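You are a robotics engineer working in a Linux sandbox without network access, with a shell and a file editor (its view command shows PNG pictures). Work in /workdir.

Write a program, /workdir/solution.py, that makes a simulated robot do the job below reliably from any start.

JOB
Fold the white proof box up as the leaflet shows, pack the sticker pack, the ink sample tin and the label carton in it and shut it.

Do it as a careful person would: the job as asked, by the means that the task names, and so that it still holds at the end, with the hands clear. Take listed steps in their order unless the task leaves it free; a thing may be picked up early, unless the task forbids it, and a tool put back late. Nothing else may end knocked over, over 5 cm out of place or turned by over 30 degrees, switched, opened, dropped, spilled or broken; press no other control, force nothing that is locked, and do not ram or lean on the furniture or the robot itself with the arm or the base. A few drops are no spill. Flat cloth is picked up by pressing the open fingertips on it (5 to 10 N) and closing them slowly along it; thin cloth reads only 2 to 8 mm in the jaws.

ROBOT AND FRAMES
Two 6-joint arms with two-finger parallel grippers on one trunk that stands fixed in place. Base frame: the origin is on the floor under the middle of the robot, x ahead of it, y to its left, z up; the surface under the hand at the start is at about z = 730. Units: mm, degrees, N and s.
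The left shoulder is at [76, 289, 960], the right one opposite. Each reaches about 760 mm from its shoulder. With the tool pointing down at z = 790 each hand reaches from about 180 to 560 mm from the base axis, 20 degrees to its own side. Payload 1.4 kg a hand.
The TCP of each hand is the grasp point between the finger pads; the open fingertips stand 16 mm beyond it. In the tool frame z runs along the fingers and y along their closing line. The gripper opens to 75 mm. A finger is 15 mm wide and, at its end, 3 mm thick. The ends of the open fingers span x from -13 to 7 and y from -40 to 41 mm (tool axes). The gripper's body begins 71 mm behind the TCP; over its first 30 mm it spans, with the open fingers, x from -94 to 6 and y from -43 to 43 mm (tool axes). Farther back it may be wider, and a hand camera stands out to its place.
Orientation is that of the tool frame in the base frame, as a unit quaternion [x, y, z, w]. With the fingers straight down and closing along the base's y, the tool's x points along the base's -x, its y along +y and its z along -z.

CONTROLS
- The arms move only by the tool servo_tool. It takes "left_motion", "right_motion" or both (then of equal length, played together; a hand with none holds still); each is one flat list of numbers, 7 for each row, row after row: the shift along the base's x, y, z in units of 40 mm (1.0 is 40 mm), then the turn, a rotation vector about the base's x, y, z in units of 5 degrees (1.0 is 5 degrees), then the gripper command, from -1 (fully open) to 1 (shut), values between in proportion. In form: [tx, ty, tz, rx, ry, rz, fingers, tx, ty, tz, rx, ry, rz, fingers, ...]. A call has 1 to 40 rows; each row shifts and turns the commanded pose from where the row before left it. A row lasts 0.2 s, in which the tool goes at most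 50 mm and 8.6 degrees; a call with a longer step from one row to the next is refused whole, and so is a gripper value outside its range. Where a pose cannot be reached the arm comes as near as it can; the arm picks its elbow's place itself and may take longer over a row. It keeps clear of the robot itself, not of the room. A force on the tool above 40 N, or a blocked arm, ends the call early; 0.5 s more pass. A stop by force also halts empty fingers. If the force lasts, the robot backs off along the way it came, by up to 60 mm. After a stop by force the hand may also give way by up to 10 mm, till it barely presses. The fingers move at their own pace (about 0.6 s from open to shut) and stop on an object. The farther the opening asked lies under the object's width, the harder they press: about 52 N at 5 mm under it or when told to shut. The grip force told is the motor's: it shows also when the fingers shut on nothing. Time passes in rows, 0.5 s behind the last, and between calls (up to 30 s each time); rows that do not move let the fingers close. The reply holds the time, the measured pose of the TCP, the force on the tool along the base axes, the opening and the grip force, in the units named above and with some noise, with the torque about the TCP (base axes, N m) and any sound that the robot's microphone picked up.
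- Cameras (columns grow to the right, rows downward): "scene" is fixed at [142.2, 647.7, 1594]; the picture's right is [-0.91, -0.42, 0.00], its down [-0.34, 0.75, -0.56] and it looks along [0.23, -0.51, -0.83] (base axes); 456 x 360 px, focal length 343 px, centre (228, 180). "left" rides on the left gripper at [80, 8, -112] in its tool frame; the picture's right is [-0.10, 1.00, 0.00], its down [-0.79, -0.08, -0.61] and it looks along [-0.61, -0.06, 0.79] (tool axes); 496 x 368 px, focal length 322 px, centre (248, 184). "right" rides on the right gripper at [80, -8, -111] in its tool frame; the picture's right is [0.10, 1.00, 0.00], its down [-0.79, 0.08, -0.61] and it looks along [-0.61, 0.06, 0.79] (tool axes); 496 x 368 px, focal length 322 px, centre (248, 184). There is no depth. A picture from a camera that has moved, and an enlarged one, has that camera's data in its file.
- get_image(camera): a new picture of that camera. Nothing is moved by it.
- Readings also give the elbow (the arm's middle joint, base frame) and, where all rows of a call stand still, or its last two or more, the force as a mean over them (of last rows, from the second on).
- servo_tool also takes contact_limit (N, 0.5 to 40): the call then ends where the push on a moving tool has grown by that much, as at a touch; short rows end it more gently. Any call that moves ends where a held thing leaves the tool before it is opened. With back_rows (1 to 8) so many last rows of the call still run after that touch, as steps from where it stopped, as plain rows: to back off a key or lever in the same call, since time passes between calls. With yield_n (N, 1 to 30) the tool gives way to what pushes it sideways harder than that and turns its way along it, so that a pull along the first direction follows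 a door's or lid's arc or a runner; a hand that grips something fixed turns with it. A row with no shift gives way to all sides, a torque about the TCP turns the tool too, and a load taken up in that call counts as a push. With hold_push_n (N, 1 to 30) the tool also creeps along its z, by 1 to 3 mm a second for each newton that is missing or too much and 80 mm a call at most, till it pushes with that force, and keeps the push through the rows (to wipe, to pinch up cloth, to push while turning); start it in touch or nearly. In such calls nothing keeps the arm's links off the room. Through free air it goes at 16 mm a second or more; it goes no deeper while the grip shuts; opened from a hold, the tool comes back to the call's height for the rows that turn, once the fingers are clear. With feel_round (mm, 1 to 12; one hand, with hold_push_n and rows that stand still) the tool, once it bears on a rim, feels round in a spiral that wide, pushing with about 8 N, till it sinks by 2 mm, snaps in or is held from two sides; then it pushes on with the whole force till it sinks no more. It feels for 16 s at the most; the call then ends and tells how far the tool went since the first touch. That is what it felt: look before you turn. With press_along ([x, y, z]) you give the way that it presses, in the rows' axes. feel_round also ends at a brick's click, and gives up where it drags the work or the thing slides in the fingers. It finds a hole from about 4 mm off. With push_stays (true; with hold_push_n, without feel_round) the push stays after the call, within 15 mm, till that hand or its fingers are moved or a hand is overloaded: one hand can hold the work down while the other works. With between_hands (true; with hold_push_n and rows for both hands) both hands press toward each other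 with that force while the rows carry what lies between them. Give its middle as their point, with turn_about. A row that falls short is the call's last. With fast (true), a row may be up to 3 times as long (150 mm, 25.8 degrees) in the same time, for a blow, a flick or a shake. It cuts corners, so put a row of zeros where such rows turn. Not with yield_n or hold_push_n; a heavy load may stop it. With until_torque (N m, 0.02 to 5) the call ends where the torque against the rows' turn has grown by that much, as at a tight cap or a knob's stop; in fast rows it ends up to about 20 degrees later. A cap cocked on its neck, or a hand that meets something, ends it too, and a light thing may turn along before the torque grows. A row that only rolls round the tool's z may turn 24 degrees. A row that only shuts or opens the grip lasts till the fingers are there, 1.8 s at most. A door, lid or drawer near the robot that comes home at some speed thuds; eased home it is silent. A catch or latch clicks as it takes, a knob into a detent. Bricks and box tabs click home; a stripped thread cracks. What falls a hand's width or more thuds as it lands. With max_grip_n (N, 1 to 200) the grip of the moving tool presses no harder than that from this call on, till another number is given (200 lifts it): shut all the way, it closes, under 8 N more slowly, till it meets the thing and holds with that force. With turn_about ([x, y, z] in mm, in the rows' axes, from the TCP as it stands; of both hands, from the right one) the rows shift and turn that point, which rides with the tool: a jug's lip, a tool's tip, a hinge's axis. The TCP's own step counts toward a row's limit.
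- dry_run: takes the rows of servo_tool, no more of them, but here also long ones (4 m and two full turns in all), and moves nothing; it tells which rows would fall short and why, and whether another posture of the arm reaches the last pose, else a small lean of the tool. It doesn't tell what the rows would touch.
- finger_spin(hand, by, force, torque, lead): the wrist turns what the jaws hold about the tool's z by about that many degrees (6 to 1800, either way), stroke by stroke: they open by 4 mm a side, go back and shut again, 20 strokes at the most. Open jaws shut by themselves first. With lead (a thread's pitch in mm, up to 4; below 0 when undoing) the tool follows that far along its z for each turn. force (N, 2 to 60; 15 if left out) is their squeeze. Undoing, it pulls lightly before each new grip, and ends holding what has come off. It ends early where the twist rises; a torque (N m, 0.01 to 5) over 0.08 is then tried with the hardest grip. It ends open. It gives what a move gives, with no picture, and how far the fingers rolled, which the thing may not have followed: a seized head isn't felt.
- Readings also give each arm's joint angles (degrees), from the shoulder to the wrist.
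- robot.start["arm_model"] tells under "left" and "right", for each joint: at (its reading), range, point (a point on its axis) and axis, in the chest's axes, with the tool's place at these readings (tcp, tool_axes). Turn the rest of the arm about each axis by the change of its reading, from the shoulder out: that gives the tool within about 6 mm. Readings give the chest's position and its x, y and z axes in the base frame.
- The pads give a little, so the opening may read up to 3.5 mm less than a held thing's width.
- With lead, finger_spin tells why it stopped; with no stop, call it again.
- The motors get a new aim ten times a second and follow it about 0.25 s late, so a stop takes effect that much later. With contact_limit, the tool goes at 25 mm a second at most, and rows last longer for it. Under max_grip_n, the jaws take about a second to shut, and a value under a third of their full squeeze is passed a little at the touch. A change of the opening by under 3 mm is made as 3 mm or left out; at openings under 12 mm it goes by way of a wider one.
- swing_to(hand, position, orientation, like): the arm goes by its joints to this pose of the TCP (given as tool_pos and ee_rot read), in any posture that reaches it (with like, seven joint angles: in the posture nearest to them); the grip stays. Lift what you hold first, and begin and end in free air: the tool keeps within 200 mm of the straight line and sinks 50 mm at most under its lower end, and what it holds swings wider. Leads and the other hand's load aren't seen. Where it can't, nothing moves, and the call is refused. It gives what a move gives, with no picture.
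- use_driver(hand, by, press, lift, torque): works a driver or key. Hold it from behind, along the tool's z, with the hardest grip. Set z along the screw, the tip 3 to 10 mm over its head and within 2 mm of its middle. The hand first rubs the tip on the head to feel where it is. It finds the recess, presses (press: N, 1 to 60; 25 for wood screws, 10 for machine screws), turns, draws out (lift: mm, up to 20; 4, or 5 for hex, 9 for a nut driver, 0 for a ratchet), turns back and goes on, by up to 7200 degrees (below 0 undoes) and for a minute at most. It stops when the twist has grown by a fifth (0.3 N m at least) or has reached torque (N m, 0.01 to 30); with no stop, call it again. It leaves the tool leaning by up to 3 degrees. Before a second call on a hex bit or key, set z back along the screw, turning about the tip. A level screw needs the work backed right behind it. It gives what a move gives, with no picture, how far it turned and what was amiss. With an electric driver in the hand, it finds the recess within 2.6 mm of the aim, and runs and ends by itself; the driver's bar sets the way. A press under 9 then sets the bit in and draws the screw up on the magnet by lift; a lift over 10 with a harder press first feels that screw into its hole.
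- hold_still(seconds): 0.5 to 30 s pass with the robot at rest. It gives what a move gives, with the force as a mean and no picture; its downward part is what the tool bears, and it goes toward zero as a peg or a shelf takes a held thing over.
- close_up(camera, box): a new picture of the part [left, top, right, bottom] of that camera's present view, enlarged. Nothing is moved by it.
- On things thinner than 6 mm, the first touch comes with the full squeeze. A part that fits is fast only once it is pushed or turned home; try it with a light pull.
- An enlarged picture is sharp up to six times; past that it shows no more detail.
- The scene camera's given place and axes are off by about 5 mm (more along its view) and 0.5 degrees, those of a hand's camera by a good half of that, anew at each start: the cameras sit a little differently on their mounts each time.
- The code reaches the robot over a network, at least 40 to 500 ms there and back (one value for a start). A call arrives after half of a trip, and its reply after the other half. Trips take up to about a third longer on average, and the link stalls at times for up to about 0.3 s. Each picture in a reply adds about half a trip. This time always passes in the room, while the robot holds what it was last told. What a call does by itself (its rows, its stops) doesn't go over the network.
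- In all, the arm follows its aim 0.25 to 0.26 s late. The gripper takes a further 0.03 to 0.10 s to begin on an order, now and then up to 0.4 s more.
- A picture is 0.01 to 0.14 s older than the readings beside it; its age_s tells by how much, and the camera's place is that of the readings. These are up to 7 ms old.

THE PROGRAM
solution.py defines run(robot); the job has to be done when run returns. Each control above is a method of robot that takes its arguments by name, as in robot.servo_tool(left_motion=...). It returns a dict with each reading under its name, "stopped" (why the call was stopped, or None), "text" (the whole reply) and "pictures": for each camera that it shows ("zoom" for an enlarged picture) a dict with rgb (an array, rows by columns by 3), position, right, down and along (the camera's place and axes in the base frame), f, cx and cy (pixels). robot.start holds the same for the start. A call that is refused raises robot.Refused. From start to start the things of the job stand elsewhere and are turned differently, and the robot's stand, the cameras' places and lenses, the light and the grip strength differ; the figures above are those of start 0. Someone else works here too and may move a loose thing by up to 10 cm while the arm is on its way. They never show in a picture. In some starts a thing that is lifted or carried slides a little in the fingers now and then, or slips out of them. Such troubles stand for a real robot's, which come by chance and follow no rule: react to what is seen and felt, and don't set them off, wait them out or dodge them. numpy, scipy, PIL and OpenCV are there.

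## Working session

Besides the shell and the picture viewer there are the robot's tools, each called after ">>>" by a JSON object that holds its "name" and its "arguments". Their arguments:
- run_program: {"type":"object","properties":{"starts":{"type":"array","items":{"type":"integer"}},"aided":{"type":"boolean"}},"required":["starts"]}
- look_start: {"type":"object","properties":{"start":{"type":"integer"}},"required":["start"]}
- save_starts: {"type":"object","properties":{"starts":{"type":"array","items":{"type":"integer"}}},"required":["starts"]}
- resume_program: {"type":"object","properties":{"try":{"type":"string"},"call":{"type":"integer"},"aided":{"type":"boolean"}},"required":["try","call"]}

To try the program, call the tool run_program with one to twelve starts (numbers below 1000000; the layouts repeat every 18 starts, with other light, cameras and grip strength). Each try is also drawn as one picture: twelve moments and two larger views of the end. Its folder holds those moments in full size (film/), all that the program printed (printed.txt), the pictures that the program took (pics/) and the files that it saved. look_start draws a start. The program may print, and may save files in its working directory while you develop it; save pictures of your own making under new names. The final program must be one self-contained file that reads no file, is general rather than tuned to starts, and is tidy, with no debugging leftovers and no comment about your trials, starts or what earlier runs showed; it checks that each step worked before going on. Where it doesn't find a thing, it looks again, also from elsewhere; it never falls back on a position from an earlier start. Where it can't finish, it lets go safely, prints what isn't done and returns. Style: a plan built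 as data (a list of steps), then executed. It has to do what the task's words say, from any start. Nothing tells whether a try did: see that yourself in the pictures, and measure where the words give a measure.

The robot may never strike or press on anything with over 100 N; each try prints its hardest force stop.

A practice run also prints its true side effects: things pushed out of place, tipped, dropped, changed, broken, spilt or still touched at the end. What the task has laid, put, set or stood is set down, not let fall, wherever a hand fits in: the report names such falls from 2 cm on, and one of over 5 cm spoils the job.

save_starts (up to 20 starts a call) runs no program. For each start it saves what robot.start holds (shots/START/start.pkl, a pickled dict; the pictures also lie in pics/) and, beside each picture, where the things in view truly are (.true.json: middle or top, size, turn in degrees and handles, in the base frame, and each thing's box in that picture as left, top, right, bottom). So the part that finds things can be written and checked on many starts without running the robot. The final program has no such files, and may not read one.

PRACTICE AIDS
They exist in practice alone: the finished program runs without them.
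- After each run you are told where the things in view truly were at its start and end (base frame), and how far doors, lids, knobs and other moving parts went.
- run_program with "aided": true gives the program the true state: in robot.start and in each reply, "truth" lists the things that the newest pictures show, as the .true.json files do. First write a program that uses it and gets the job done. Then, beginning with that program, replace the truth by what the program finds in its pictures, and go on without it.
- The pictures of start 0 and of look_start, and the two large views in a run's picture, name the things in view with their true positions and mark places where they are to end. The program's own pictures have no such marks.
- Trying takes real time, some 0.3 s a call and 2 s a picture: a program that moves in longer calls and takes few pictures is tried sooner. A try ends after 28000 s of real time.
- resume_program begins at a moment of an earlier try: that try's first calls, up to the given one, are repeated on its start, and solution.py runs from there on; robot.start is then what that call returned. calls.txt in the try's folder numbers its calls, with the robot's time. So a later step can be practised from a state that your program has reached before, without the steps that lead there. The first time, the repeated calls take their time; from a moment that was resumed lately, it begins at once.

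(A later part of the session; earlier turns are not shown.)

```bash
cd /workdir && cat src/9_job.py src/6_eyes.py
```

```text
# ---------------------------------------------------------------- the job

SPOTS, YAWS = list(product(range(300, 521, 20), range(0, 341, 20))), np.arange(-22.5, 46, 7.5)
SLIPS = vec((10, -8, -3), (-10, 8, 3), (10, 8, 3), (-10, -8, -3))


class Job(Packer):
    """The steps of the plan, each with its check."""

    def served(self, pose, needs):
        """For how many of these actions in a row, each with its folds, the hands would reach if the box lay there."""
        real = self.box
        if any(np.linalg.norm(pose - other) < 25 for other in self.shunned) and needs[0][1] not in (Job.carry, Job.slide):
            return 0
        try:
            for count, (angles, act, *args) in enumerate(needs):
                self.box = real.moved(pose).bent(angles)
                if not any(ease > 1.5 for _, ease in self.rated(act.reach(self, *args), alone=True)):
                    return count
            return len(needs)
        finally:
            self.box = real

    def route(self, needs):
        """The next stop on the way to the nearest free place that serves best, or None, and how many of the actions that serves."""
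        here, things = self.box.pose, cKDTree(self.things[:, :2])
        rims = self.box.frame().inv()(self.box.rims())

        def clearance(pose):
            F = planar(*pose)
            points = F(rims)
            return min(things.query(points[:, :2])[0].min(), F([(0, 0, 0), (0, 70, 0)])[:, 0].min() - self.edge - 40,
                       points[:, 0].min() - 100, self.wall + 20 - points[:, 1].max())
        least, best, first = min(16, clearance(here) - 2), (self.served(here, needs), 1), None
        places = np.array([(*spot, yaw) for spot in SPOTS for yaw in (YAWS if self.handles() else here[2:])])
        for pose in sorted(places, key=lambda pose: np.linalg.norm((pose - here) * (1, 1, 2.5))):
            if best == (len(needs), 1):
                break
            count = self.served(pose, needs) if clearance(pose) > 20 else 0
            for margin in (1, .4, 0):
                if (count, margin) > best and all(self.served(pose + margin * slip, needs[:count]) == count for slip in SLIPS):
                    for stop in (np.r_[here[:2], pose[2]], np.r_[pose[:2], here[2]], pose):
                        if min(map(clearance, np.r_[np.linspace(here, stop, 8), np.linspace(stop, pose, 8)])) > least:
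                            best, first = (count, margin), stop
        return first, best[0]

    def bring(self, *needs):
        """Moves the box until the hands reach for these actions, or for as many of the first ones as they can anywhere."""
        for _ in range(7):
            stop, count = self.route(needs)
            if not count:
                raise Trouble('there is no place on the table where the hands reach the box')
            if stop is None:
                return
            needs = needs[:count]
            ways = [({}, act, arm, self.box.pose + part * (stop - self.box.pose))
                    for act in (Job.carry, Job.slide) for part in (1, .5) for arm in self.arms]
            _, act, arm, stop = next((way for way in ways if self.served(self.box.pose, [way])), ways[-1])
            self.park(self.other(arm))
            act(self, arm, stop)
            self.look(arm)
        raise Trouble('the box does not come to where the hands reach it')

    def fold_up(self, name, rest):
        """Folds a panel until it stays at this angle."""
        top, arm, laid = max(52, rest / SPRING + 2), self.left, []
        strokes = [({name: 0}, Job.ratchet, arm, name, top), ({name: 50}, Job.roll, arm, name, top), ({name: 70}, Job.lay, arm, name, top)]
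        for tries in range(18):
            now = self.box.angle[name]
            if now > rest - 3 - len(laid):
                return
            stage = int(now > 45) + int(now > 64)
            self.bring(*strokes[stage:1 + int(rest > 48) + int(rest > 67)])
            self.park(self.right)
            strokes[stage][1](self, arm, name, min(top + (6 + sum(laid)) * (stage == 2), 174))
            self.look(arm, name, at=(*HINGES[name][1], 0))
            if stage == 2:
                laid.append(min(12, (rest - self.box.angle[name]) / SPRING))
            elif self.box.angle[name] < now + 4:
                self.failed.append(self.chosen)
        raise Trouble(f'the {name} does not stay up')

    def turn_ears(self):
        left, right = self.arms
        for name in EARS * 2:
            if self.box.angle[name] < 70:
                self.bring(*(({}, Job.roll_ear, left, ear, 143) for ear in EARS if self.box.angle[ear] < 70))
                self.park(left)
                self.hold(right, product((-60, 0, 60), (-112, -168)), (Job.roll_ear, left, name, 143))
                self.roll_ear(left, name, 143)
                self.let_go(right)
                self.look(left, name, HINGES[name][0])
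        if min(self.box.angle[name] for name in EARS) < 70:
            raise Trouble('an ear does not stay in')

    def lock_front(self):
        left, right = self.arms
        work = [({}, Job.lift_front, right), ({'front wall': 45}, Job.roll_front, right), (TRAY, Job.press_top, left, right)]
        for _ in range(7):
            if self.box.angle['front wall'] > 82:
                return
            stage = int(self.box.angle['front wall'] > 30)
            if not stage:
                self.fold_up('inner wall', 19)
            self.bring(*work[stage:])
            self.park(right)
            self.hold(left, [(0, 20), (0, 45)], work[stage][1:])
            self.sounds = ''
            work[stage][1](self, right)
            if stage and right.opening < PINCHED + 1:
                self.box = self.box.bent({**TRAY, 'wall top': 58, 'inner wall': 122})
                self.let_go(left)
                with suppress(Trouble):
                    self.look(left, at=(0, 30, 0))
                    self.press_top(left, right)
            self.let_go(right, 26 if self.clicked() else OPEN)
            self.leave()
            self.box = self.box.bent(TRAY if self.clicked() else {'wall top': 6 + 14 * stage})
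            self.look(left, 'front wall', *['inner wall'] * (not self.clicked()), at=(0, -50, 20))
        raise Trouble('the tabs do not click home')

    def lid_work(self, stage):
        """The actions at the box from a stage on: lifting the lid, swinging it up, packing, shutting."""
        left, right = self.arms
        stages = [[({}, Job.lift_lid, left)], [(LIFTED, Job.swing_lid, left), ({}, Job.hold_floor, right)],
                  [(RAISED, Job.transfer, right, name) for name in self.items if self.within_reach(name)],
                  [(RAISED, Job.hold_front, right), (RAISED, Job.lower_lid, left)]]
        return chain(*stages[stage:])

    def look_at_lid(self):
        self.park(self.left)
        self.look(self.right, 'back wall', 'lid', 'lid flap', at=(0, 80, 40), farther=70)

    def raise_lid(self):
        left, right = self.arms
        for _ in range(5):
            height = on_lid(self.box.angle['back wall'], self.box.angle['lid'], 144)[1]
            if height > 130 and self.box.angle['back wall'] > 28:
                return
            stage = int(height > 32)
            self.bring(*self.lid_work(stage))
            self.park(left)
            self.hold_floor(right)
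            (self.lift_lid, self.swing_lid)[stage](left)
            self.box = self.box.bent((LIFTED, RAISED)[stage])
            self.let_go(right)
            self.look_at_lid()
        raise Trouble('the lid does not stay up')

    def within_reach(self, name):
        return any(self.right.solve(grasp(self.items[name], *how).shifted(60 * Z))[1] > 3
                   for how in product(range(0, 360, 180 if ITEMS[name].width < ITEMS[name].length else 30), range(-40, 41, 10), (0, -8, 8)))

    def pack(self):
        """Packs the items in their order; one that lies too far comes last, and is drawn nearer first."""
        for name in sorted(self.items, key=lambda name: not self.within_reach(name)):
            for _ in range(7):
                self.park(self.left)
                self.seek_item(name)
                if self.inside(self.items[name]):
                    break
                if self.within_reach(name):
                    self.bring(({}, Job.transfer, self.right, name), *self.lid_work(2))
                    self.transfer(self.right, name)
                else:
                    self.draw_near(self.right, name)
            else:
                raise Trouble(f'the {name} is not in the box')
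            del self.items[name]
            self.list_things()

    def is_shut(self):
        return self.box.angle['back wall'] + self.box.angle['lid'] > 172

    def shut(self):
        left, right = self.arms
        self.list_things()
        if self.is_shut():
            return
        self.bring(*self.lid_work(3))
        self.look_at_lid()
        try:
            self.hold_front(right)
            self.lower_lid(left)
            self.tuck_flap(right, left)
            self.press_lid(right)
        finally:
            self.things = np.concatenate([self.things, *(self.box.bent({'back wall': 50, 'lid': lid}).raised() for lid in (20, 40, 60))])
        self.leave()
        self.wait(10)
        self.look_at_lid()
        if not self.is_shut():
            raise Trouble('the lid does not stay shut')

    def leave(self):
        """Lets go of whatever the hands touch, and takes them away."""
        for arm in self.arms:
            with suppress(Trouble, self.robot.Refused):
                if lowest(arm.true()) < CRUISE:
                    self.let_go(arm, min(OPEN, arm.opening + 20))
        for arm in self.arms * 2:
            with suppress(Trouble, self.robot.Refused):
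                self.park(arm)

    def attempt(self, creases, step, *args):
        """Does a step; after trouble the hands let go, the box is looked at anew, and the step is begun again elsewhere."""
        self.failed, self.shunned = [], []
        for tries_left in (3, 2, 1, 0):
            try:
                if self.shunned and 'lid' in creases:
                    self.look_at_lid()
                elif self.shunned and creases:
                    self.look(self.left, *creases)
                return step(self, *args)
            except (Trouble, self.robot.Refused) as trouble:
                if not tries_left:
                    raise
                print(f'Once more, since {trouble}')
                self.failed.append(self.chosen)
                self.shunned.append(self.box.pose)
                self.leave()


PLAN = [    # what is done, the creases that it works on, and how it is done
    ('find the blank and map the table', [], Job.survey),
    ('stand the right side up', ['right side'], Job.fold_up, 'right side', 86),
    ('stand the left side up', ['left side'], Job.fold_up, 'left side', 86),
    ('turn the four ears in', SIDES + EARS, Job.turn_ears),
    ('roll the front wall over the ears and lock it', ['front wall', 'wall top', 'inner wall'], Job.lock_front),
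    ('fold the left wing of the lid', ['left lid wing'], Job.fold_up, 'left lid wing', 89),
    ('fold the right wing of the lid', ['right lid wing'], Job.fold_up, 'right lid wing', 89),
    ('fold the flap of the lid', ['lid flap'], Job.fold_up, 'lid flap', 60),
    ('raise the back wall and the lid', ['back wall', 'lid'], Job.raise_lid),
    ('pack the three items', ['back wall', 'lid'], Job.pack),
    ('shut the lid and tuck its flap in', ['back wall', 'lid'], Job.shut),
]


def run(robot):
    job = Job(robot)
    for done, (what, *how) in enumerate(PLAN):
        try:
            job.attempt(*how)
        except (Trouble, robot.Refused) as trouble:
            print(f'Stopped, since {trouble}. Not done:', '; '.join(what for what, *_ in PLAN[done:]))
            break
        print('Done:', what)
    job.leave()
# ---------------------------------------------------------------- looking

BESIDE = [(350, -80), (540, -80), (580, -330), (380, -330)]     # spots from which the table's right part is seen
VIEWS = [(330, 0, 15), (300, 40, 40), (380, -60, 10), (420, 90, 10)]      # distance, side and slant of the looks at the box
PAIRS = [('back wall', 'lid'), ('front wall', 'inner wall')]      # creases whose angles are told only together
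SIGHT = unit(vec(0, -.2, 1))    # in a camera's axes: the part of its picture that the fingers leave free


def viewpoint(arm, target, distance, yaw, pitch=0, lean=0):
    """The tool frame from which the hand's camera looks at a target."""
    R = turn(Z, yaw) @ turn(Y, pitch) @ turn(X, lean) @ DOWN
    return Frame(target - R @ (distance * arm.mount.R @ SIGHT + arm.mount.p), R)


class Eyes(Hands):
    """Taking pictures, and what is learnt from them."""

    def __init__(self, robot):
        super().__init__(robot)
        self.leaflet, self.board, self.items = None, None, {}

    def shoot(self, arm, reply=None):
        reply = reply or self.robot.get_image(camera=arm.hand)
        return Picture(arm, reply['pictures'][arm.hand], silhouette(arm, self.other(arm)))

    def view(self, arm, T):
        self.travel(arm, T, 0, tolerance=99)
        self.wait(.5)
        return self.shoot(arm)

    def peer(self, arm, target, distance, side=0, slant=10):
        """A picture of a target, from as near to the wished distance, side and slant as the arm comes."""
        def cost(far, yaw, pitch, lean):
            return .05 * abs(far - distance) + .1 * (abs(yaw - side) + abs(lean)) + .2 * abs(pitch - slant)
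        points = np.r_[self.box.raised(), self.things]
        options = [how for how in product((distance, .85 * distance, 1.2 * distance), (side - 30, side, side + 30), range(-20, 41, 15), (-20, 0, 20))
                   if room(viewpoint(arm, target, *how), points, WITH_FINGERS) > 25]
        how = self.choose(Reach(arm, options, lambda *how: [viewpoint(arm, target, *how)], cost))
        return self.view(arm, viewpoint(arm, target, *how))

    def find_blank(self):
        pictures = [self.shoot(arm, self.robot.start) for arm in self.arms]
        places = [(self.left, (300, 300, 1000)), (self.right, (300, -200, 1000)), (self.left, (250, 150, 1040))]
        for picture in chain(pictures, (self.view(arm, Frame(place, turn(Y, 15) @ DOWN)) for arm, place in places)):
            fit = sight(self.box, picture, 250, 180, 10)
            if fit:
                self.box = fit.box
                return
        raise Trouble('the blank is not to be seen')

    def varied_views(self, arm, count=12):
        """Tool frames with the blank in view that differ as much as they can, none of them beyond it."""
        poses, B = [], self.box.frame()
        for u, v, *how in np.random.default_rng(0).uniform((-40, -80, 230, -130, -25, -35), (40, 160, 400, 130, 40, 35), (900, 6)):
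            T = viewpoint(arm, B((u, v, 0)), *how)
            corners = T(np.r_[CORNERS, [tip()]])
            if ((T.R @ arm.mount.R @ SIGHT)[2] < -.68 and lowest(T) > 90 and corners[:, 0].max() < B.p[0] + 130 and corners[:, 1].max() < 560
                    and self.ease(arm, [T], self.things) > 8):
                poses.append(T)
        q = np.array([arm.solve(T)[0] for T in poses] + [arm.q])
        apart, picked = np.linalg.norm((q[:, None] - q) * (1, 1, 1, 1, 1, .5), axis=2), [len(poses)]
        for _ in range(min(count, len(poses))):
            picked.append(apart[picked].min(0).argmax())
        last = picked.pop(0)
        while picked:
            last = picked.pop(apart[last, picked].argmin())
            yield poses[last]

    def learn_arms(self):
        """Learns each arm's errors from many views of the flat blank; returns the pictures."""
        pictures, sightings = [], []
        for arm in self.arms[::-1]:
            self.park(self.other(arm))
            for T in self.varied_views(arm):
                if self.passes(arm, [T]):
                    pictures.append(self.view(arm, T))
                    sightings += filter(None, [sight(self.box, pictures[-1], 64, 10, 4)])
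                    if len(sightings) % 4 == 1:
                        self.box = self.box.moved(calibrate(self.arms, self.box.pose, sightings))
            if sum(fit.pictures[0].arm is arm for fit in sightings) < 5:
                raise Trouble(f'the {arm.hand} camera does not see the blank')
        self.box = self.box.moved(calibrate(self.arms, self.box.pose, sightings))
        return pictures

    def survey(self):
        """Finds the blank, learns the arms' errors, and maps the table."""
        self.find_blank()
        self.park(self.left)
        pictures = [self.peer(self.right, vec(*spot, TABLE), 420) for spot in BESIDE]
        pictures += self.learn_arms()
        for picture in pictures:
            picture.camera = picture.arm.camera(picture.q)
        for spots in ([], [(280, 200), (560, 300)], [(280, -200), (600, -150)]):
            for x, y in spots:
                arm = self.left if y > 0 else self.right
                self.park(self.other(arm))
                pictures.append(self.peer(arm, vec(x, y, TABLE), 420))
            self.edge, self.leaflet = table_edge(self.box, pictures), leaflet_points(self.box, pictures)
            self.board = board_points(pictures, self.edge)
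            if self.leaflet is not None and self.board is not None:
                break
        else:
            raise Trouble('the leaflet or the board is not to be seen')
        for name in ITEMS:
            place, miss = min((find_item(name, picture, BOARD_FLOOR) for picture in pictures[:4]), key=lambda f: f[1])
            self.items[name] = place if miss < 4 else np.r_[self.board.mean(0)[:2], BOARD_FLOOR, 0]
        self.wall = max(self.wall, self.box.frame()([(-90, 340, 0), (90, 340, 0)])[:, 1].max())
        self.list_things()

    def list_things(self):
        self.things = np.concatenate([self.leaflet, self.board, *(item_corners(*item) for item in self.items.items())])

    def locate(self, pictures, loose, *search):
        """The model of the box that these pictures bear out best, near what is known."""
        box = self.box.moved(search_pose(self.box, pictures, *search, but=loose)[0])
        pairs = [pair for pair in PAIRS if set(pair) <= set(loose)]
        for names in pairs + [(name,) for name in loose if name not in chain(*pairs)]:
            box = box.bent(search_angles(box, pictures, names))
        return Fit(box, pictures, angles=[8 if name in loose else 2.5 for name in HINGES])

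    def glance(self, arm):
        """Corrects the box's place by what a camera sees from where it is, if it sees enough."""
        self.wait(.5)
        fit = self.locate([self.shoot(arm)], (), 12, 4.8, 3)
        if fit.share() > .55 and fit.matched.sum() > 25:
            self.box = self.box.moved(fit.box.pose)
        return fit

    def look(self, arm, *loose, at=(0, 0, 0), farther=0):
        """Finds anew where the box is and how these creases are folded."""
        pictures = []
        for distance, *view in VIEWS:
            pictures.append(self.peer(arm, self.box.frame()(at), distance + farther, *view))
            for search in ((21, 7.2, 3), (120, 40, 6)) if len(pictures) > bool(loose) else ():
                fit = self.locate(pictures, loose, *search)
                if fit.share() > .6 and all(fit.share(name) > .45 for name in loose[:2]):
                    self.box = fit.box
                    return fit
        raise Trouble('the box is not to be made out')
```

```bash
cd /workdir && cat src/8_lid.py src/8b_packing.py; cat dev/l.sh dev/f.sh dev/v.sh; cat dev/x_all.py; cat dev/harness.py
```

```text
# ---------------------------------------------------------------- the lid

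LID = ['lid', 'lid flap', 'left lid wing', 'right lid wing']
LIFTED, RAISED = {'back wall': 16, 'lid': 2}, {'back wall': 44, 'lid': 20}
ASTRIDE = 44    # the opening with which one finger lies on the lid and the other behind the back wall


def on_lid(wall, lid, a, off=0):
    """How far back and how high a spot of the lid's outside is, a given way from its crease."""
    spot = 86.5 + MID * 1j + 49.9 * cis(wall) + (a - (MID + off) * 1j) * cis(wall + lid * (a > 0))
    return spot.real, spot.imag


def on_flap(lid, flap, depth, off=-2):
    """The same for a spot of the flap's outside, with the back wall upright."""
    spot = complex(*on_lid(90, lid, 163.1, -MID)) + (depth - (MID + off) * 1j) * cis(90 + lid + flap)
    return spot.real, spot.imag


class Closer(Folder):
    """Raising the lid and shutting it."""

    def midline(self, yaw, lean, v, z, point=tip()):
        """The fingertips at a place over the box's middle line, the hand leaning toward the back."""
        return self.box.frame() * placed(turn(X, -lean) @ turn(Z, yaw) @ fingers(), vec(0, v, z), point)

    @action
    def hold_floor(self, arm):
        """Presses the box's floor down with the shut fingertips, leaning away from the lid."""
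        def pose(yaw, lean, z):
            return self.midline(yaw, lean, -24, z)
        how = yield Reach(arm, product((90, 270), (-28, -24)), lambda *how: [pose(*how, 70), pose(*how, 2)], lambda yaw, lean: 2 * lean, press=22)
        self.travel(arm, pose(*how, 20), 0, tolerance=3)
        self.move(arm, Way(pose(*how, 4), speed=10), Way(pose(*how, 2), push=[(tip(), -22 * Z)]))

    @action
    def lift_lid(self, arm, top=38):
        """Lifts the lid by its flap, so that it stays high enough for a finger to get under it."""
        flap = self.box.angle['lid flap']

        def pose(flip, lean, rise, up=0):
            R = np.array([np.cross(flip * Z, -Y), flip * Z, -Y]).T @ turn(Y, lean)
            box = self.box.bent({'back wall': rise, 'lid': .2 * rise, 'lid flap': flap + 4 * (rise > 5)})
            return box.panel('lid flap') * placed(R, vec(0, 309.5 + up, MID))
        how = yield Reach(arm, product((1, -1), (0, -15, 15)), lambda *how: [pose(*how, 0, 40), *(pose(*how, a) for a in (0, top / 2, top))],
                          lambda flip, lean: .3 * abs(lean))
        now = max(0, self.box.angle['back wall'] + .77 * self.box.angle['lid']) / 1.15
        self.travel(arm, pose(*how, now, 40), 30, tolerance=2)
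        self.move(arm, Way(pose(*how, now), speed=15), Way(None, 0, rows=5), max_grip_n=16)
        self.move(arm, *[Way(pose(*how, a), rows=1) for a in np.linspace(now, top, 14)])
        self.wait(8)
        self.move(arm, *[Way(pose(*how, a), rows=1) for a in np.linspace(top, .5 * top, 5)], Way(None, 36, rows=4), Way(pose(*how, .45 * top, 45)))

    def behind(self, lean, z):
        """Where the fingertips come down behind the lid."""
        return self.midline(90, lean, on_lid(self.box.angle['back wall'], self.box.angle['lid'], 163)[0] + 26, z)

    @action
    def swing_lid(self, arm):
        """Pushes the lid up from under its far end: first the back wall rises, and once that stands the lid's crease gives."""
        wall, lid = self.box.angle['back wall'], self.box.angle['lid']
        v, z = on_lid(wall, lid, 144, 16)
        path = [(v, max(z, 14)), *(on_lid(*angles, 144) for angles in (*np.linspace((wall + 6, lid), (86, max(lid, 20)), 8), (90, 30), (90, 40)))]
        lean, = yield Reach(arm, product((35, 40, 45)), lambda lean: [self.behind(35, path[0][1]), *(self.midline(90, lean, *p) for p in path[::2])],
                            lambda lean: .2 * abs(lean - 40), LID)
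        self.travel(arm, self.behind(35, path[0][1]), 0, tolerance=3)
        self.move(arm, *[Way(self.midline(90, lean, *p), speed=20) for p in path])
        self.wait(12)
        back = [on_lid(*angles, 144) for angles in ((84, 30), (64, 24), (44, 18), (30, 12))]
        self.move(arm, *[Way(self.midline(90, lean, *p), speed=20) for p in back], Way(self.midline(90, 35, back[-1][0] + 30, back[-1][1])))

    @action
    def hold_front(self, arm):
        """A fingertip on the front wall's top keeps the box from sliding."""
        path = [(-80, 90), (-80, 53), (-125, 95), (-64, 85)]
        self.front = yield Reach(arm, product((90, 270), (-55, -50)), lambda *how: [self.midline(*how, *p) for p in path], lambda yaw, lean: .2 * lean)
        self.travel(arm, self.midline(*self.front, -80, 64), 0, tolerance=1.5)
        T = self.midline(*self.front, -80, 55)
        self.move(arm, Way(T, speed=8), Way(T, push=[(tip(), -12 * Z)]))

    @action
    def lower_lid(self, arm):
        """One finger stands the back wall up and brings the lid most of the way down; the other ends as a stop behind the wall."""
        wall, lid, back = self.box.angle['back wall'], self.box.angle['lid'], self.box.frame().R[:, 1]

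        def pose(lean, wall, lid, off=-4.5):
            return self.midline(90, min(lean, 190 - wall - lid), *on_lid(wall, lid, 42, off), tip(-1, ASTRIDE))
        path = [*np.linspace((wall, lid), (90, max(lid, 44)), 4), (90, 54), (90, 61), (90, 66)]
        lean, = yield Reach(arm, product((40, 45, 50)), lambda lean: [self.behind(lean, 45), *(pose(lean, *p) for p in path[::2]), pose(lean, 90, 90)],
                            lambda lean: .2 * abs(lean - 45), LID)
        self.travel(arm, self.behind(lean, 45), 0, tolerance=4)
        self.move(arm, Way(pose(lean, wall, lid, 30), ASTRIDE), Way(pose(lean, wall, lid, 6)))
        for wall, lid in path[1:]:
            force = lid / 20 * (cos(wall + lid) * Z - sin(wall + lid) * back)
            self.track(arm, pose(lean, wall, lid), tolerance=2, push=[(tip(-1, ASTRIDE), force)])
        self.wait(8)
        self.box = self.box.bent({'back wall': 90, 'lid': 67})

    def feel_lid(self, arm):
        """Notes the box's place from where the fingers astride the lid's crease are, and tells the lid's angle."""
        B = self.box.frame()
        front, rear = B.inv()(arm.true()([tip(side, arm.opening) for side in (-1, 1)]))[:, 1:] @ (1, 1j)
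        self.box = self.box.moved((*B((0, rear.real - 86.5, 0))[:2], self.box.pose[2]))
        return np.angle(-1j * (front - rear.real - 51.4j), True) - 4

    def sight_lid(self, arm, angle):
        """Notes the half-shut lid's angle, near a given one, from a picture from the side."""
        picture = self.peer(arm, self.box.frame()((0, -50, 70)), 400, 15, -20)
        fit = max((Fit(self.box.bent({'lid': angle + by}), [picture], (5, 3, 2), [6 if name in LID[:2] else 2 for name in HINGES], reaches=(7, 5, 4, 3, 2, 2))
                   for by in (-6, -3, 0, 3, 6)), key=Fit.share)
        self.box = self.box.bent({'lid': fit.box.angle['back wall'] + fit.box.angle['lid'] - 91 if fit.share() > .62 else angle})

    def follow_lid(self, arm, angle, down, forward):
        """The way on which the hand that is astride the lid's crease takes the lid to another angle, with its fingers' forces."""
        T, B = arm.true(arm.goal), self.box.frame()
        swing = about(T(tip(1, ASTRIDE)), B.R[:, 0], angle - self.box.angle['lid'])
        self.box = self.box.bent({'lid': angle})
        return Way(swing * T, push=[(tip(-1, ASTRIDE), -down * Z), (tip(1, ASTRIDE), -forward * B.R[:, 1])], rows=5)

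    def lead_flap(self, arm, holder, depth):
        """A fingertip bends the flap back, so far from its crease, and goes down with it to the front wall's top."""
        at, lid, flap = partial(self.midline, *self.front), self.box.angle['lid'], min(self.box.angle['lid flap'], 62)
        v, z = on_flap(lid, flap - 8, depth, 3)
        self.travel(arm, at(v - 16, z + 8), 0, tolerance=2)
        self.track(arm, at(v, z), tolerance=1.5)
        path = [(lid, 3, 2, on_flap(lid, flap + 10, depth), 1), (lid + 1, 2.5, 3.5, on_flap(lid + 1, 90, depth), 3),
                (lid + 2, 3, 4, on_flap(lid + 2, 103, depth - 3), 4), *((a, 4.5, 4.5, on_flap(a, 106, depth - 7), 5) for a in np.linspace(lid + 6, 80, 3))]
        for angle, down, forward, spot, push in path:
            T = at(spot[0], max(spot[1], 56))
            self.play((holder, [self.follow_lid(holder, angle, down, forward)]), (arm, [Way(T, push=[(tip(), push * self.box.frame().R[:, 1])], rows=5)]))
            self.settle(arm, T, 3, tries=2)
            self.settle(holder, holder.true(holder.goal), 2.5, tries=2, gain=.6)
        arm.extra[:] = holder.extra[:] = 0

    def tuck_flap(self, arm, holder):
        """Brings the flap in behind the front wall while the other hand is astride the lid's crease."""
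        at = partial(self.midline, *self.front)
        holder.extra[:], holder.goal = 0, holder.q
        self.move(holder, self.follow_lid(holder, self.box.angle['lid'], 3.3, 1.5))
        self.move(arm, Way(at(-80, 54), rows=3), Way(at(-84, 58)), Way(at(-135, 62)))
        for depth in (31, 26, 21):
            felt = self.feel_lid(holder)
            self.sight_lid(arm, felt)
            bias = self.box.angle['lid'] - felt
            self.lead_flap(arm, holder, depth)
            inside = self.feel_lid(holder) + bias > 76
            self.play((holder, [self.follow_lid(holder, *((86, 5, 1) if inside else (65, 3, 1.5)))]), (arm, [Way(at(-86, 62), rows=5), Way(at(-125, 72))]))
            if inside:
                self.feel_lid(holder)
                self.box = self.box.bent({'lid': 90, 'lid flap': 86})
                return
        raise Trouble('the flap does not go in')

    @action
    def press_lid(self, arm):
        how = yield Reach(arm, product((0, 90, 180, 270), (-10, -20, -30, -40)), lambda *how: [self.midline(*how, -55, z) for z in (110, 53)],
                          lambda yaw, lean: .2 * abs(lean), LID)
        T = self.midline(*how, -55, 53)
        self.travel(arm, T.shifted(40 * Z), 0, tolerance=3)
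        self.move(arm, Way(T, speed=8), Way(T, push=[(tip(), -4 * Z)]))
        self.wait(8)
        self.let_go(arm)
# ---------------------------------------------------------------- packing

def grasp(place, turned, lean, tilt):
    """The tool frame that takes an item across its width."""
    x, y, z, yaw = place
    height = 3 + corner_drop(lean) + 10 * cos(lean) + 26 * abs(sin(tilt))
    return planar(x, y, yaw, z) * placed(turn(Z, 90 + turned) @ fingers(tilt, lean), height * Z, tip() - 10 * Z)


class Packer(Closer):
    """Finding the items and laying them in the box."""

    def inside(self, place):
        return np.abs(self.box.frame().inv()(place[:3])[:2]).max() < 72

    def spot_item(self, name, picture, most=2.5):
        """Notes where an item is, if this picture shows it well enough."""
        place, miss = find_item(name, picture, self.items[name][2])
        if place is not None:
            on_board = cv2.pointPolygonTest(np.float32(self.board[:, :2]), tuple(map(float, place[:2])), False) > 0
            place, miss = find_item(name, picture, BOARD_FLOOR if on_board else TABLE + 3 * self.inside(place))
        if miss < most:
            self.items[name] = place
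            self.list_things()
        return miss < most

    def seek_item(self, name):
        """Looks for an item where it was, then in the box and over the table."""
        x, y = self.items[name][:2]
        for spot, distance in (((x, y), 280), ((x, y), 420), (self.box.pose[:2], 350), *((spot, 400) for spot in BESIDE)):
            with suppress(OutOfReach):
                if self.spot_item(name, self.peer(self.right, vec(*spot, TABLE), distance), 3.5):
                    return
        raise Trouble(f'the {name} is not to be seen')

    @action
    def transfer(self, arm, name):
        """Takes an item and sets it down in the box; gives up where it is not where it was seen or is not held."""
        item, seen = ITEMS[name], self.items[name]
        wide, B = item.width + 16, self.box.frame()

        def grips(turned, lean, tilt, laid):
            goal = (*B((*item.spot, 3)), self.box.pose[2] + laid - turned)
            return grasp(self.items[name], turned, lean, tilt), grasp(goal, turned, lean, tilt)

        def poses(*how):
            take, put = grips(*how)
            return [take.shifted(60 * Z), take, put.shifted(66 * Z), put]
        turns = (0, 180) if item.width < item.length else range(0, 360, 30)
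        how = yield Reach(arm, product(turns, range(-40, 41, 10), (0, -8, 8), (0, 180)), poses, lambda turned, lean, tilt, laid: .15 * abs(lean) + abs(tilt))
        self.travel(arm, grips(*how)[0].shifted(60 * Z), OPEN, tolerance=3)
        self.wait(.5)
        if not self.spot_item(name, self.shoot(arm)) or np.linalg.norm(self.items[name][:2] - seen[:2]) > 20:
            return
        self.items[name][3] = seen[3] + wrap(2 * (self.items[name][3] - seen[3])) / 2 * (item.width < item.length)
        take, put = grips(*how)
        self.track(arm, take.shifted(36 * Z), wide, 1.2, max_grip_n=item.grip)
        self.move(arm, Way(take, speed=8), Way(take, rows=2))
        if arm.miss(take) < 6:
            self.move(arm, Way(None, 0, rows=10))
        if abs(arm.opening - item.width) < 7 and self.move(arm, Way(take.shifted(25 * Z), speed=8)):
            self.travel(arm, put.shifted(62 * Z), tolerance=1.5)
            self.move(arm, Way(put.shifted(5 * Z), speed=10), Way(put, speed=3), Way(put, push=[(tip(), -1.5 * Z)], rows=4))
            self.items[name] = np.r_[B((*item.spot, 3)), self.box.pose[2]]
        T = arm.true(arm.goal)
        self.move(arm, Way(T, wide - 2, rows=4), Way(T.shifted(70 * Z), speed=12))

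    @action
    def draw_near(self, arm, name):
        """Presses on an item with the open fingertips and draws it toward the shoulder."""
        x, y, z, yaw = self.items[name]
        toward = unit((arm.chain.points[0] - (x, y, z)) * (1, 1, 0))
        top = vec(x, y, z + ITEMS[name].height + 1) + 8 * toward

        def pose(flip, lean):
            return placed(np.array([-toward, np.cross(toward, Z), Z]).T @ turn(Z, 90) @ fingers(0, lean, flip), top + corner_drop(lean) * Z)
        T = pose(*(yield Reach(arm, product((1, -1), range(-60, 61, 10)), lambda *how: [pose(*how).shifted(by) for by in (40 * Z, 0, 70 * toward)],
                               lambda flip, lean: .2 * abs(lean))))
        self.travel(arm, T.shifted(20 * Z), 30, tolerance=2)
        down = [(tip(), -5 * Z)]
        self.move(arm, Way(T, speed=6), Way(T, push=down), Way(T.shifted(70 * toward), push=down, speed=6), Way(T.shifted(70 * toward), push=down, rows=2))
        self.let_go(arm)
        self.items[name][:3] += 70 * toward
#!/bin/bash
# l.sh RUN STARTS...  short logs
r=$1; shift
for s in "$@"; do echo "=== $s"; grep -v "^    \|^  File\|^Traceback\|^$\|^~\|^\^" /workdir/runs/${r}_start$s/log.txt | sed 's/ hand out of reach, approached as far as the arm can//; s/; the commanded pose is now the measured one//; s/ (the readings are from after the stop)//; s/ p\([0-9]*\)-\([0-9]*\) t[0-9]*/ p\2/; s/  */ /g' | cut -c1-${W:-170} | tail -${N:-60}; done
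#!/bin/bash
for r in "$@"; do echo == $r; grep -v "^    \|^  File\|^Traceback\|^$" /workdir/runs/$r/log.txt | sed 's/  */ /g; s/\[ /[/g; s/ p[0-9]* / /; s/; the commanded pose is now the measured one//; s/ (the readings are from after the stop)//' | cut -c1-${W:-140} | tail -${N:-50}; done
#!/bin/bash
# v.sh RUN START FROM TO  verbose lines by call number
awk -v a=$3 -v b=$4 '{n=($1=="!!")?$2:$1} n+0>=a && n+0<=b' /workdir/runs/$1_start$2/log.txt | grep -v "travel<view" | sed 's/<[a-z_]*//; s/  */ /g; s/\[ /[/g; s/; the commanded pose is now the measured one//' | cut -c1-${W:-150}
def run(robot): drive(P,robot,go)
def go(j,tap):
    settle=Job.settle
    def where(j):
        B=j.box.frame().inv(); l,r=j.arms
        return f"{B(l.true()(tip(-1,l.opening)))[1:]}{B(l.true()(tip(1,l.opening)))[1:]} R{B(r.true()(tip()))[1:]} lid{j.box.angle['lid']:.0f}"
    def settle2(j,arm,*p,**k):
        settle(j,arm,*p,**k)
        if k.get('gain')==.6: truth(j,tap,j.right,where(j),'BW LID FL')
    Job.settle=settle2
    steps(P,j,tap,0)
"""development harness: logging, truth, checkpoints.  Loaded by a stub solution.py"""
import sys,os,pickle,traceback,importlib.util,time,inspect
import numpy as np
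sys.path.insert(0,'/workdir/dev')
from an import boxpose
np.set_printoptions(precision=1,suppress=True,linewidth=200)
SHORT={'left side':'LS','right side':'RS','front wall':'FW','wall top':'WT','inner wall':'IW','back wall':'BW','lid':'LID','lid flap':'FL','left lid wing':'LW','right lid wing':'RW','left front ear':'LFE','right front ear':'RFE','left back ear':'LBE','right back ear':'RBE'}
def load(path):
    spec=importlib.util.spec_from_file_location('prog',path); P=importlib.util.module_from_spec(spec); sys.modules['prog']=P; spec.loader.exec_module(P); return P
class Tap:
    """counts calls, records pictures and truth"""
    def __init__(s,r): s.r=r; s.n=0; s.start=r.start; s.Refused=r.Refused; s.rec=[]; s.truth={}; s.fresh=set(); s.seen=set(); s.t=0; s.last=''; s.job=None; s.log=open('log.txt','w'); s.take(r.start)
    def say(s,*a,v=0): print(('    ' if v else '')+' '.join(str(x) for x in a),file=s.log,flush=True)
    def take(s,r):
        if r.get('truth'):
            s.truth.update({t['name']:t for t in r['truth']}); s.fresh={t['name'] for t in r['truth']}
    def pose(s):
        if 'white proof box' not in s.fresh: return None
        o,y=boxpose([s.truth[k] for k in s.fresh]); return np.array([o[0],o[1],y])
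    def angles(s): return {k:s.truth['white proof box '+k]['now'] for k in SHORT if 'white proof box '+k in s.fresh}
    def __getattr__(s,k):
        f=getattr(s.r,k)
        def g(**a):
            s.n+=1; r=f(**a); s.t=r.get('time',s.t)
            if k in('get_image','close_up'):
                s.take(r); j=s.job
                s.rec.append(dict(n=s.n,cam=a['camera'],pic=list(r['pictures'].values())[0],truth=r.get('truth'),q={x.hand:x.q.copy() for x in j.arms},w={x.hand:x.opening for x in j.arms},err={x.hand:x.error.copy() for x in j.arms},pose=j.box.pose.copy(),angle=dict(j.box.angle)))
            elif k=='dry_run':
                if 'would fall short' in r['text']: s.say('dry',r['text'][:170],v=1)
            else:
                ex=[l[:170] for l in r['text'].split('\n') if l and not l.startswith(('time','left_','right_','chest','left joints allow','right joints allow','stops so','head pan')) and (l not in s.seen or 'hardest' not in l)]; s.seen|=set(r['text'].split('\n'))&{l for l in r['text'].split('\n') if 'hardest' in l}
                if ex: s.say('  !!',s.n,caller(),*ex)
            return r
        return g
def caller():
    out=[]; f=sys._getframe(1)
    while f:
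        if f.f_globals.get('__name__') in('prog',) or f.f_code.co_name=='go':
            if f.f_code.co_name not in('play','move','run','<genexpr>','do','<listcomp>'): out.append(f.f_code.co_name)
        f=f.f_back
    return '<'.join(out[:2])
def why(P,j,reach):
    arm=reach.arm; pts=np.r_[j.box.raised(reach.but),j.things]; out=[]; beside=P.spheres(j.other(arm),j.other(arm).q)
    for o in reach.options:
        M=[]; Ts=reach.poses(*o)
        for T in Ts:
            q,m=arm.solve(T); S=P.spheres(arm,q); M.append([m,P.room(T,pts)-3,P.trunk_gap(S[:-2])/2,P.gap(S,beside)/2])
        for q in P.aims(arm,Ts,reach.press): S=P.spheres(arm,q); M.append([99,99,P.trunk_gap(S[:-2])/2,P.gap(S,beside)/2])
        M=np.array(M); out.append((M.min(),o,M.min(0),M.argmin(0)))
    r=max(out,key=lambda r:r[0]); return f'{np.array(r[1],float)} ik,room,trunk,other {r[2]} {r[3]}'
def instrument(P,tap):
    H=P.Hands; play=H.play; choose=H.choose
    def play2(j,*parts,**o):
        r=play(j,*parts,**o); B=j.box.frame().inv()
        for a,_ in parts:
            tap.say(tap.n,caller(),a.hand[0],B(a.true()(P.tip())),'miss',B.R@(a.true()(P.tip())-a.true(a.goal)(P.tip())),'w',a.opening,'F',np.round(B.R@a.force),'dq',a.q-a.goal,v=1)
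        return r
    def choose2(j,reach):
        reach=reach._replace(options=list(reach.options)); arm,poses=reach.arm,reach.poses
        try: o=choose(j,reach)
        except P.Trouble: tap.say('  why',caller(),why(P,j,reach)); raise
        if not caller().startswith('peer'): tap.last=getattr(poses,'__qualname__','').split('.')[1]+str([round(float(v)) for v in o]).replace(' ','')
        tap.say('choose',caller(),arm.hand[0],np.array(o,float),'ease %.1f'%next(j.rated(reach._replace(options=[o]),False))[1],v=1); return o
    H.play=play2; H.choose=choose2
    route=P.Job.route
    def route2(j,needs):
        t=time.process_time(); r=route(j,needs)
        if r[0] is not None or r[1]<len(needs): tap.say('  route',needs[0][1].__name__,f'{r[1]}/{len(needs)}',needs[r[1]][1].__name__ if r[1]<len(needs) else '',j.box.pose,'->',r[0],'%.0fs'%(time.process_time()-t))
        return r
    P.Job.route=route2
    if hasattr(P.Eyes,'look'):
        look=P.Eyes.look
        def look2(j,*a,**k):
            old=dict(j.box.angle); n=len(tap.rec); r=look(j,*a,**k); tp=tap.pose(); ta=tap.angles()
            if tp is not None:
                if not hasattr(j,'gauge'): j.gauge=j.box.pose-tp
                tp=tp+j.gauge
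            tap.rec[-1]['after']=(j.box.pose.copy(),dict(j.box.angle))
            tap.say(f'  {tap.last} p{n}-{len(tap.rec)-1} t{tap.t:.0f}',j.box.pose,'' if tp is None else f'e{j.box.pose-tp}','s%.2f'%r.share(),
                    *[f"{v}={j.box.angle[k]:.0f}"+(f"({ta[k]:.0f})" if k in ta else '') for k,v in SHORT.items() if abs(j.box.angle[k]-old[k])>3 or abs(j.box.angle[k]-ta.get(k,j.box.angle[k]))>4])
            return r
        P.Eyes.look=look2
    glance=P.Eyes.glance
    def glance2(j,arm):
        old=j.box.pose.copy(); r=glance(j,arm); tp=tap.pose()
        tap.say(f'  glance p{len(tap.rec)-1} s%.2f n%.0f'%(r.share(),r.matched.sum()),'by',r.box.pose-old,'' if tp is None else f'e{r.box.pose-tp-j.gauge}'); return r
    P.Eyes.glance=glance2
def mark(tap,note=''):
    j=tap.job; pickle.dump(({k:v for k,v in vars(j).items() if k!='robot'},tap.truth),open(f'state_{tap.n}.pkl','wb')); tap.say('==',tap.n,f't{tap.t:.0f}',note)
def drive(P,robot,go,resume=None,cls='Job'):
    tap=Tap(robot); instrument(P,tap); C=getattr(P,cls)
    if isinstance(resume,list):
        def off(r):
            d=pickle.load(open(f'/workdir/runs/{r[0]}/state_{r[1]}.pkl','rb'))[0]
            return sum(np.abs(a.q-np.array(robot.start[a.hand+'_joint angles'])[P.JOINTS]).sum() for a in d['arms'])
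        resume=min(resume,key=off); tap.say('resume',resume,'off %.1f'%off(resume))
    if resume:
        j=C.__new__(C); d,tap.truth=pickle.load(open(f'/workdir/runs/{resume[0]}/state_{resume[1]}.pkl','rb')); vars(j).update(dict(failed=[],shunned=[],chosen=None),**d); j.robot=tap; tap.n=resume[1]
        for a in j.arms: a.push=getattr(a,'push',())
    else:
        j=C(tap); pickle.dump({k:v for k,v in robot.start.items()},open('start.pkl','wb'))
    tap.job=j
    try: go(j,tap)
    except Exception: tap.say(traceback.format_exc()[-600:])
    finally: pickle.dump(tap.rec,open('rec.pkl','wb')); tap.say('end',tap.n,f't{tap.t:.0f}')
def steps(P,j,tap,first,last=99):
    P.print=lambda *a: (tap.say('PRINT',*a),mark(tap,'trouble'))
    for i,(what,*how) in list(enumerate(P.PLAN))[first:last]:
        j.attempt(*how)
        if i==0: tap.say('blank',j.box.pose,tap.pose(),'edge',j.edge,'pics',len(tap.rec)); j.look(j.left)
        mark(tap,f'{i} {what}')
    j.leave()
def truth(j,tap,arm,note='',keys=None):
    """a picture only for the sake of the truth"""
    tap.get_image(camera=arm.hand); ta=tap.angles(); tp=tap.pose()
    if tp is not None and hasattr(j,'gauge'): tp=tp+j.gauge-j.box.pose
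    tap.say('  T',tap.n,note,f'p{len(tap.rec)-1}',tp,*[f'{SHORT[k]}={v:.0f}' for k,v in ta.items() if (SHORT[k] in keys.split() if keys else abs(v)>2)])
EARS_DONE=[('080_start0',793),('080_start6',971),('080_start10',1011),('080_start11',669),('080_start13',791),('080_start16',750)]
```

```bash
cd /workdir && N=14 W=200 dev/l.sh 095 3 4 9; dev/v.sh 095 4 440 458; ls runs/095_start4 runs/095_start4/film
```

```text
=== 3
 !! 409 settle<let_go right: row 4 (row 4: the arm would meet the robot's body; short by 9.0 mm and 0.0 degrees)
 !! 410 settle<let_go right: row 5 (row 5: the arm would meet the robot's body; short by 8.0 mm and 0.0 degrees)
PRINT Once more, since the box is not to be made out
== 426 t1003 trouble
 !! 428 let_go<leave right: row 3 (row 3: the arm would meet the robot's body; short by 22.0 mm and 0.0 degrees)
 !! 429 let_go<leave right: row 4 (row 4: the arm would meet the robot's body; short by 21.0 mm and 0.0 degrees)
 !! 431 settle<let_go right: row 1 (row 1: the arm would meet the robot's body; short by 31.0 mm and 5.0 degrees)
 !! 432 settle<let_go stopped in row 3 (right hand): the force on the tool passed its limit at 40 N
PRINT Once more, since the box is not to be made out
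== 452 t1072 trouble
PRINT Once more, since the box is not to be made out
== 469 t1121 trouble
prog.Trouble: the box is not to be made out
end 486 t1172
=== 4
 lay[0,1] p57 [399.2 176. -16.4] e[ 0.8 -2.4 -0.2] s0.90 LS=84(83)
== 379 t698 2 stand the left side up
 roll_ear[-1,0,84] p59 [398.1 177.2 -16.4] e[ 0.1 -1.2 -0.4] s0.88 LBE=80(80)
 roll_ear[-1,0,84] p61 [398.6 176.5 -16.4] e[ 0.5 -1.9 -0.3] s0.83 RBE=80(81)
 roll_ear[1,0,88] p63 [398.5 177.1 -16.4] e[ 0.9 -1. -0.2] s0.84 LFE=83(82)
 !! 455 travel<roll_ear heard: thud
PRINT Once more, since the box is not to be made out
== 478 t934 trouble
PRINT Once more, since the box is not to be made out
== 498 t984 trouble
PRINT Once more, since the box is not to be made out
== 515 t1028 trouble
prog.Trouble: the box is not to be made out
end 532 t1071
=== 9
 lay[0,-1] p53 [393.9 279. -21.3] e[2. 1.3 0.3] s0.89 LS=84(84) RFE=-2(-12) RBE=-2(-12)
== 361 t670 2 stand the left side up
 roll_ear[-1,0,84] p55 [392.7 279.3 -21.5] e[0.4 1.5 0.3] s0.77 RFE=-3(-12) LBE=81(82) RBE=-1(-12)
 roll_ear[-1,0,84] p57 [393. 278.9 -21.6] e[0.4 1.2 0.1] s0.83 RFE=-3(-12) RBE=81(82)
 roll_ear[1,0,88] p59 [392.2 279.6 -21. ] e[1. 1.8 0.5] s0.80 LFE=80(80) RFE=-9(-12)
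 !! 436 travel<roll_ear heard: thud
PRINT Once more, since the box is not to be made out
== 462 t917 trouble
PRINT Once more, since the box is not to be made out
== 482 t968 trouble
PRINT Once more, since the box is not to be made out
== 499 t1011 trouble
prog.Trouble: the box is not to be made out
end 516 t1055
 440 let_go r [60.4 -170.1 2.9] miss [1.1 2.1 3.4] w 0.0 F [-0. 0. 3.] dq [-0.2 0. 0.1 -0.8 -1.3 -0. ]
 441 let_go r [86.4 -221.8 68.5] miss [-1.7 -0.7 -0.9] w 0.0 F [-0. 0. -1.] dq [-0.1 0.1 0.5 -0.3 -0.5 0.1]
 450 travel l [-186.4 261.7 154.8] miss [0.1 0.7 0.8] w 0.0 F [1. 1. 1.] dq [-0.1 0. -0.2 0.1 -0. 0.2]
 452 travel r [-61.2 -167.8 17.3] miss [-1.1 0.3 -0.8] w 0.0 F [0. 0. 2.] dq [0.2 0.2 -0.3 0.5 0.1 0.1]
 453 hold r [-94.3 -248.1 -48.9] miss [-34.3 -80.1 -54.1] w 0.0 F [-1. -1. 1.] dq [0.2 4.3 3.4 10.3 1.3 -0.2]
 !! 455 travel heard: thud
 455 travel l [97.7 -120.7 61.9] miss [-0.3 -1.6 0.3] w 30.0 F [1. 0. 2.] dq [0.1 -0.2 0.4 -0.4 -0.2 -0.2]
 456 roll_ear l [93.8 -120.7 26.6] miss [-0.4 -1.5 0.8] w 30.0 F [-0. 1. 0.] dq [0.1 -0. -0.1 0.2 -0.2 -0.1]
 457 roll_ear l [91.8 -120.1 21.8] miss [-2.5 -1. -4.1] w 0.0 F [0. -0. 0.] dq [0.1 -0. 1.1 -0.9 -0.2 0.2]
 458 roll_ear l [71.2 -54.4 26.7] miss [-1.4 -0. -1.5] w 0.0 F [4. -2. -1.] dq [0. 0.1 0.2 -0. 0. 0.2]
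runs/095_start4:
calls.txt
film
film.png
log.txt
pics
printed.txt
rec.pkl
solution.py
start.pkl
state_120.pkl
state_253.pkl
state_379.pkl
state_478.pkl
state_498.pkl
state_515.pkl

runs/095_start4/film:
00_0s.png
01_41s.png
02_74s.png
03_111s.png
04_169s.png
05_237s.png
06_337s.png
07_474s.png
08_654s.png
09_788s.png
10_944s.png
11_1071s.png
```

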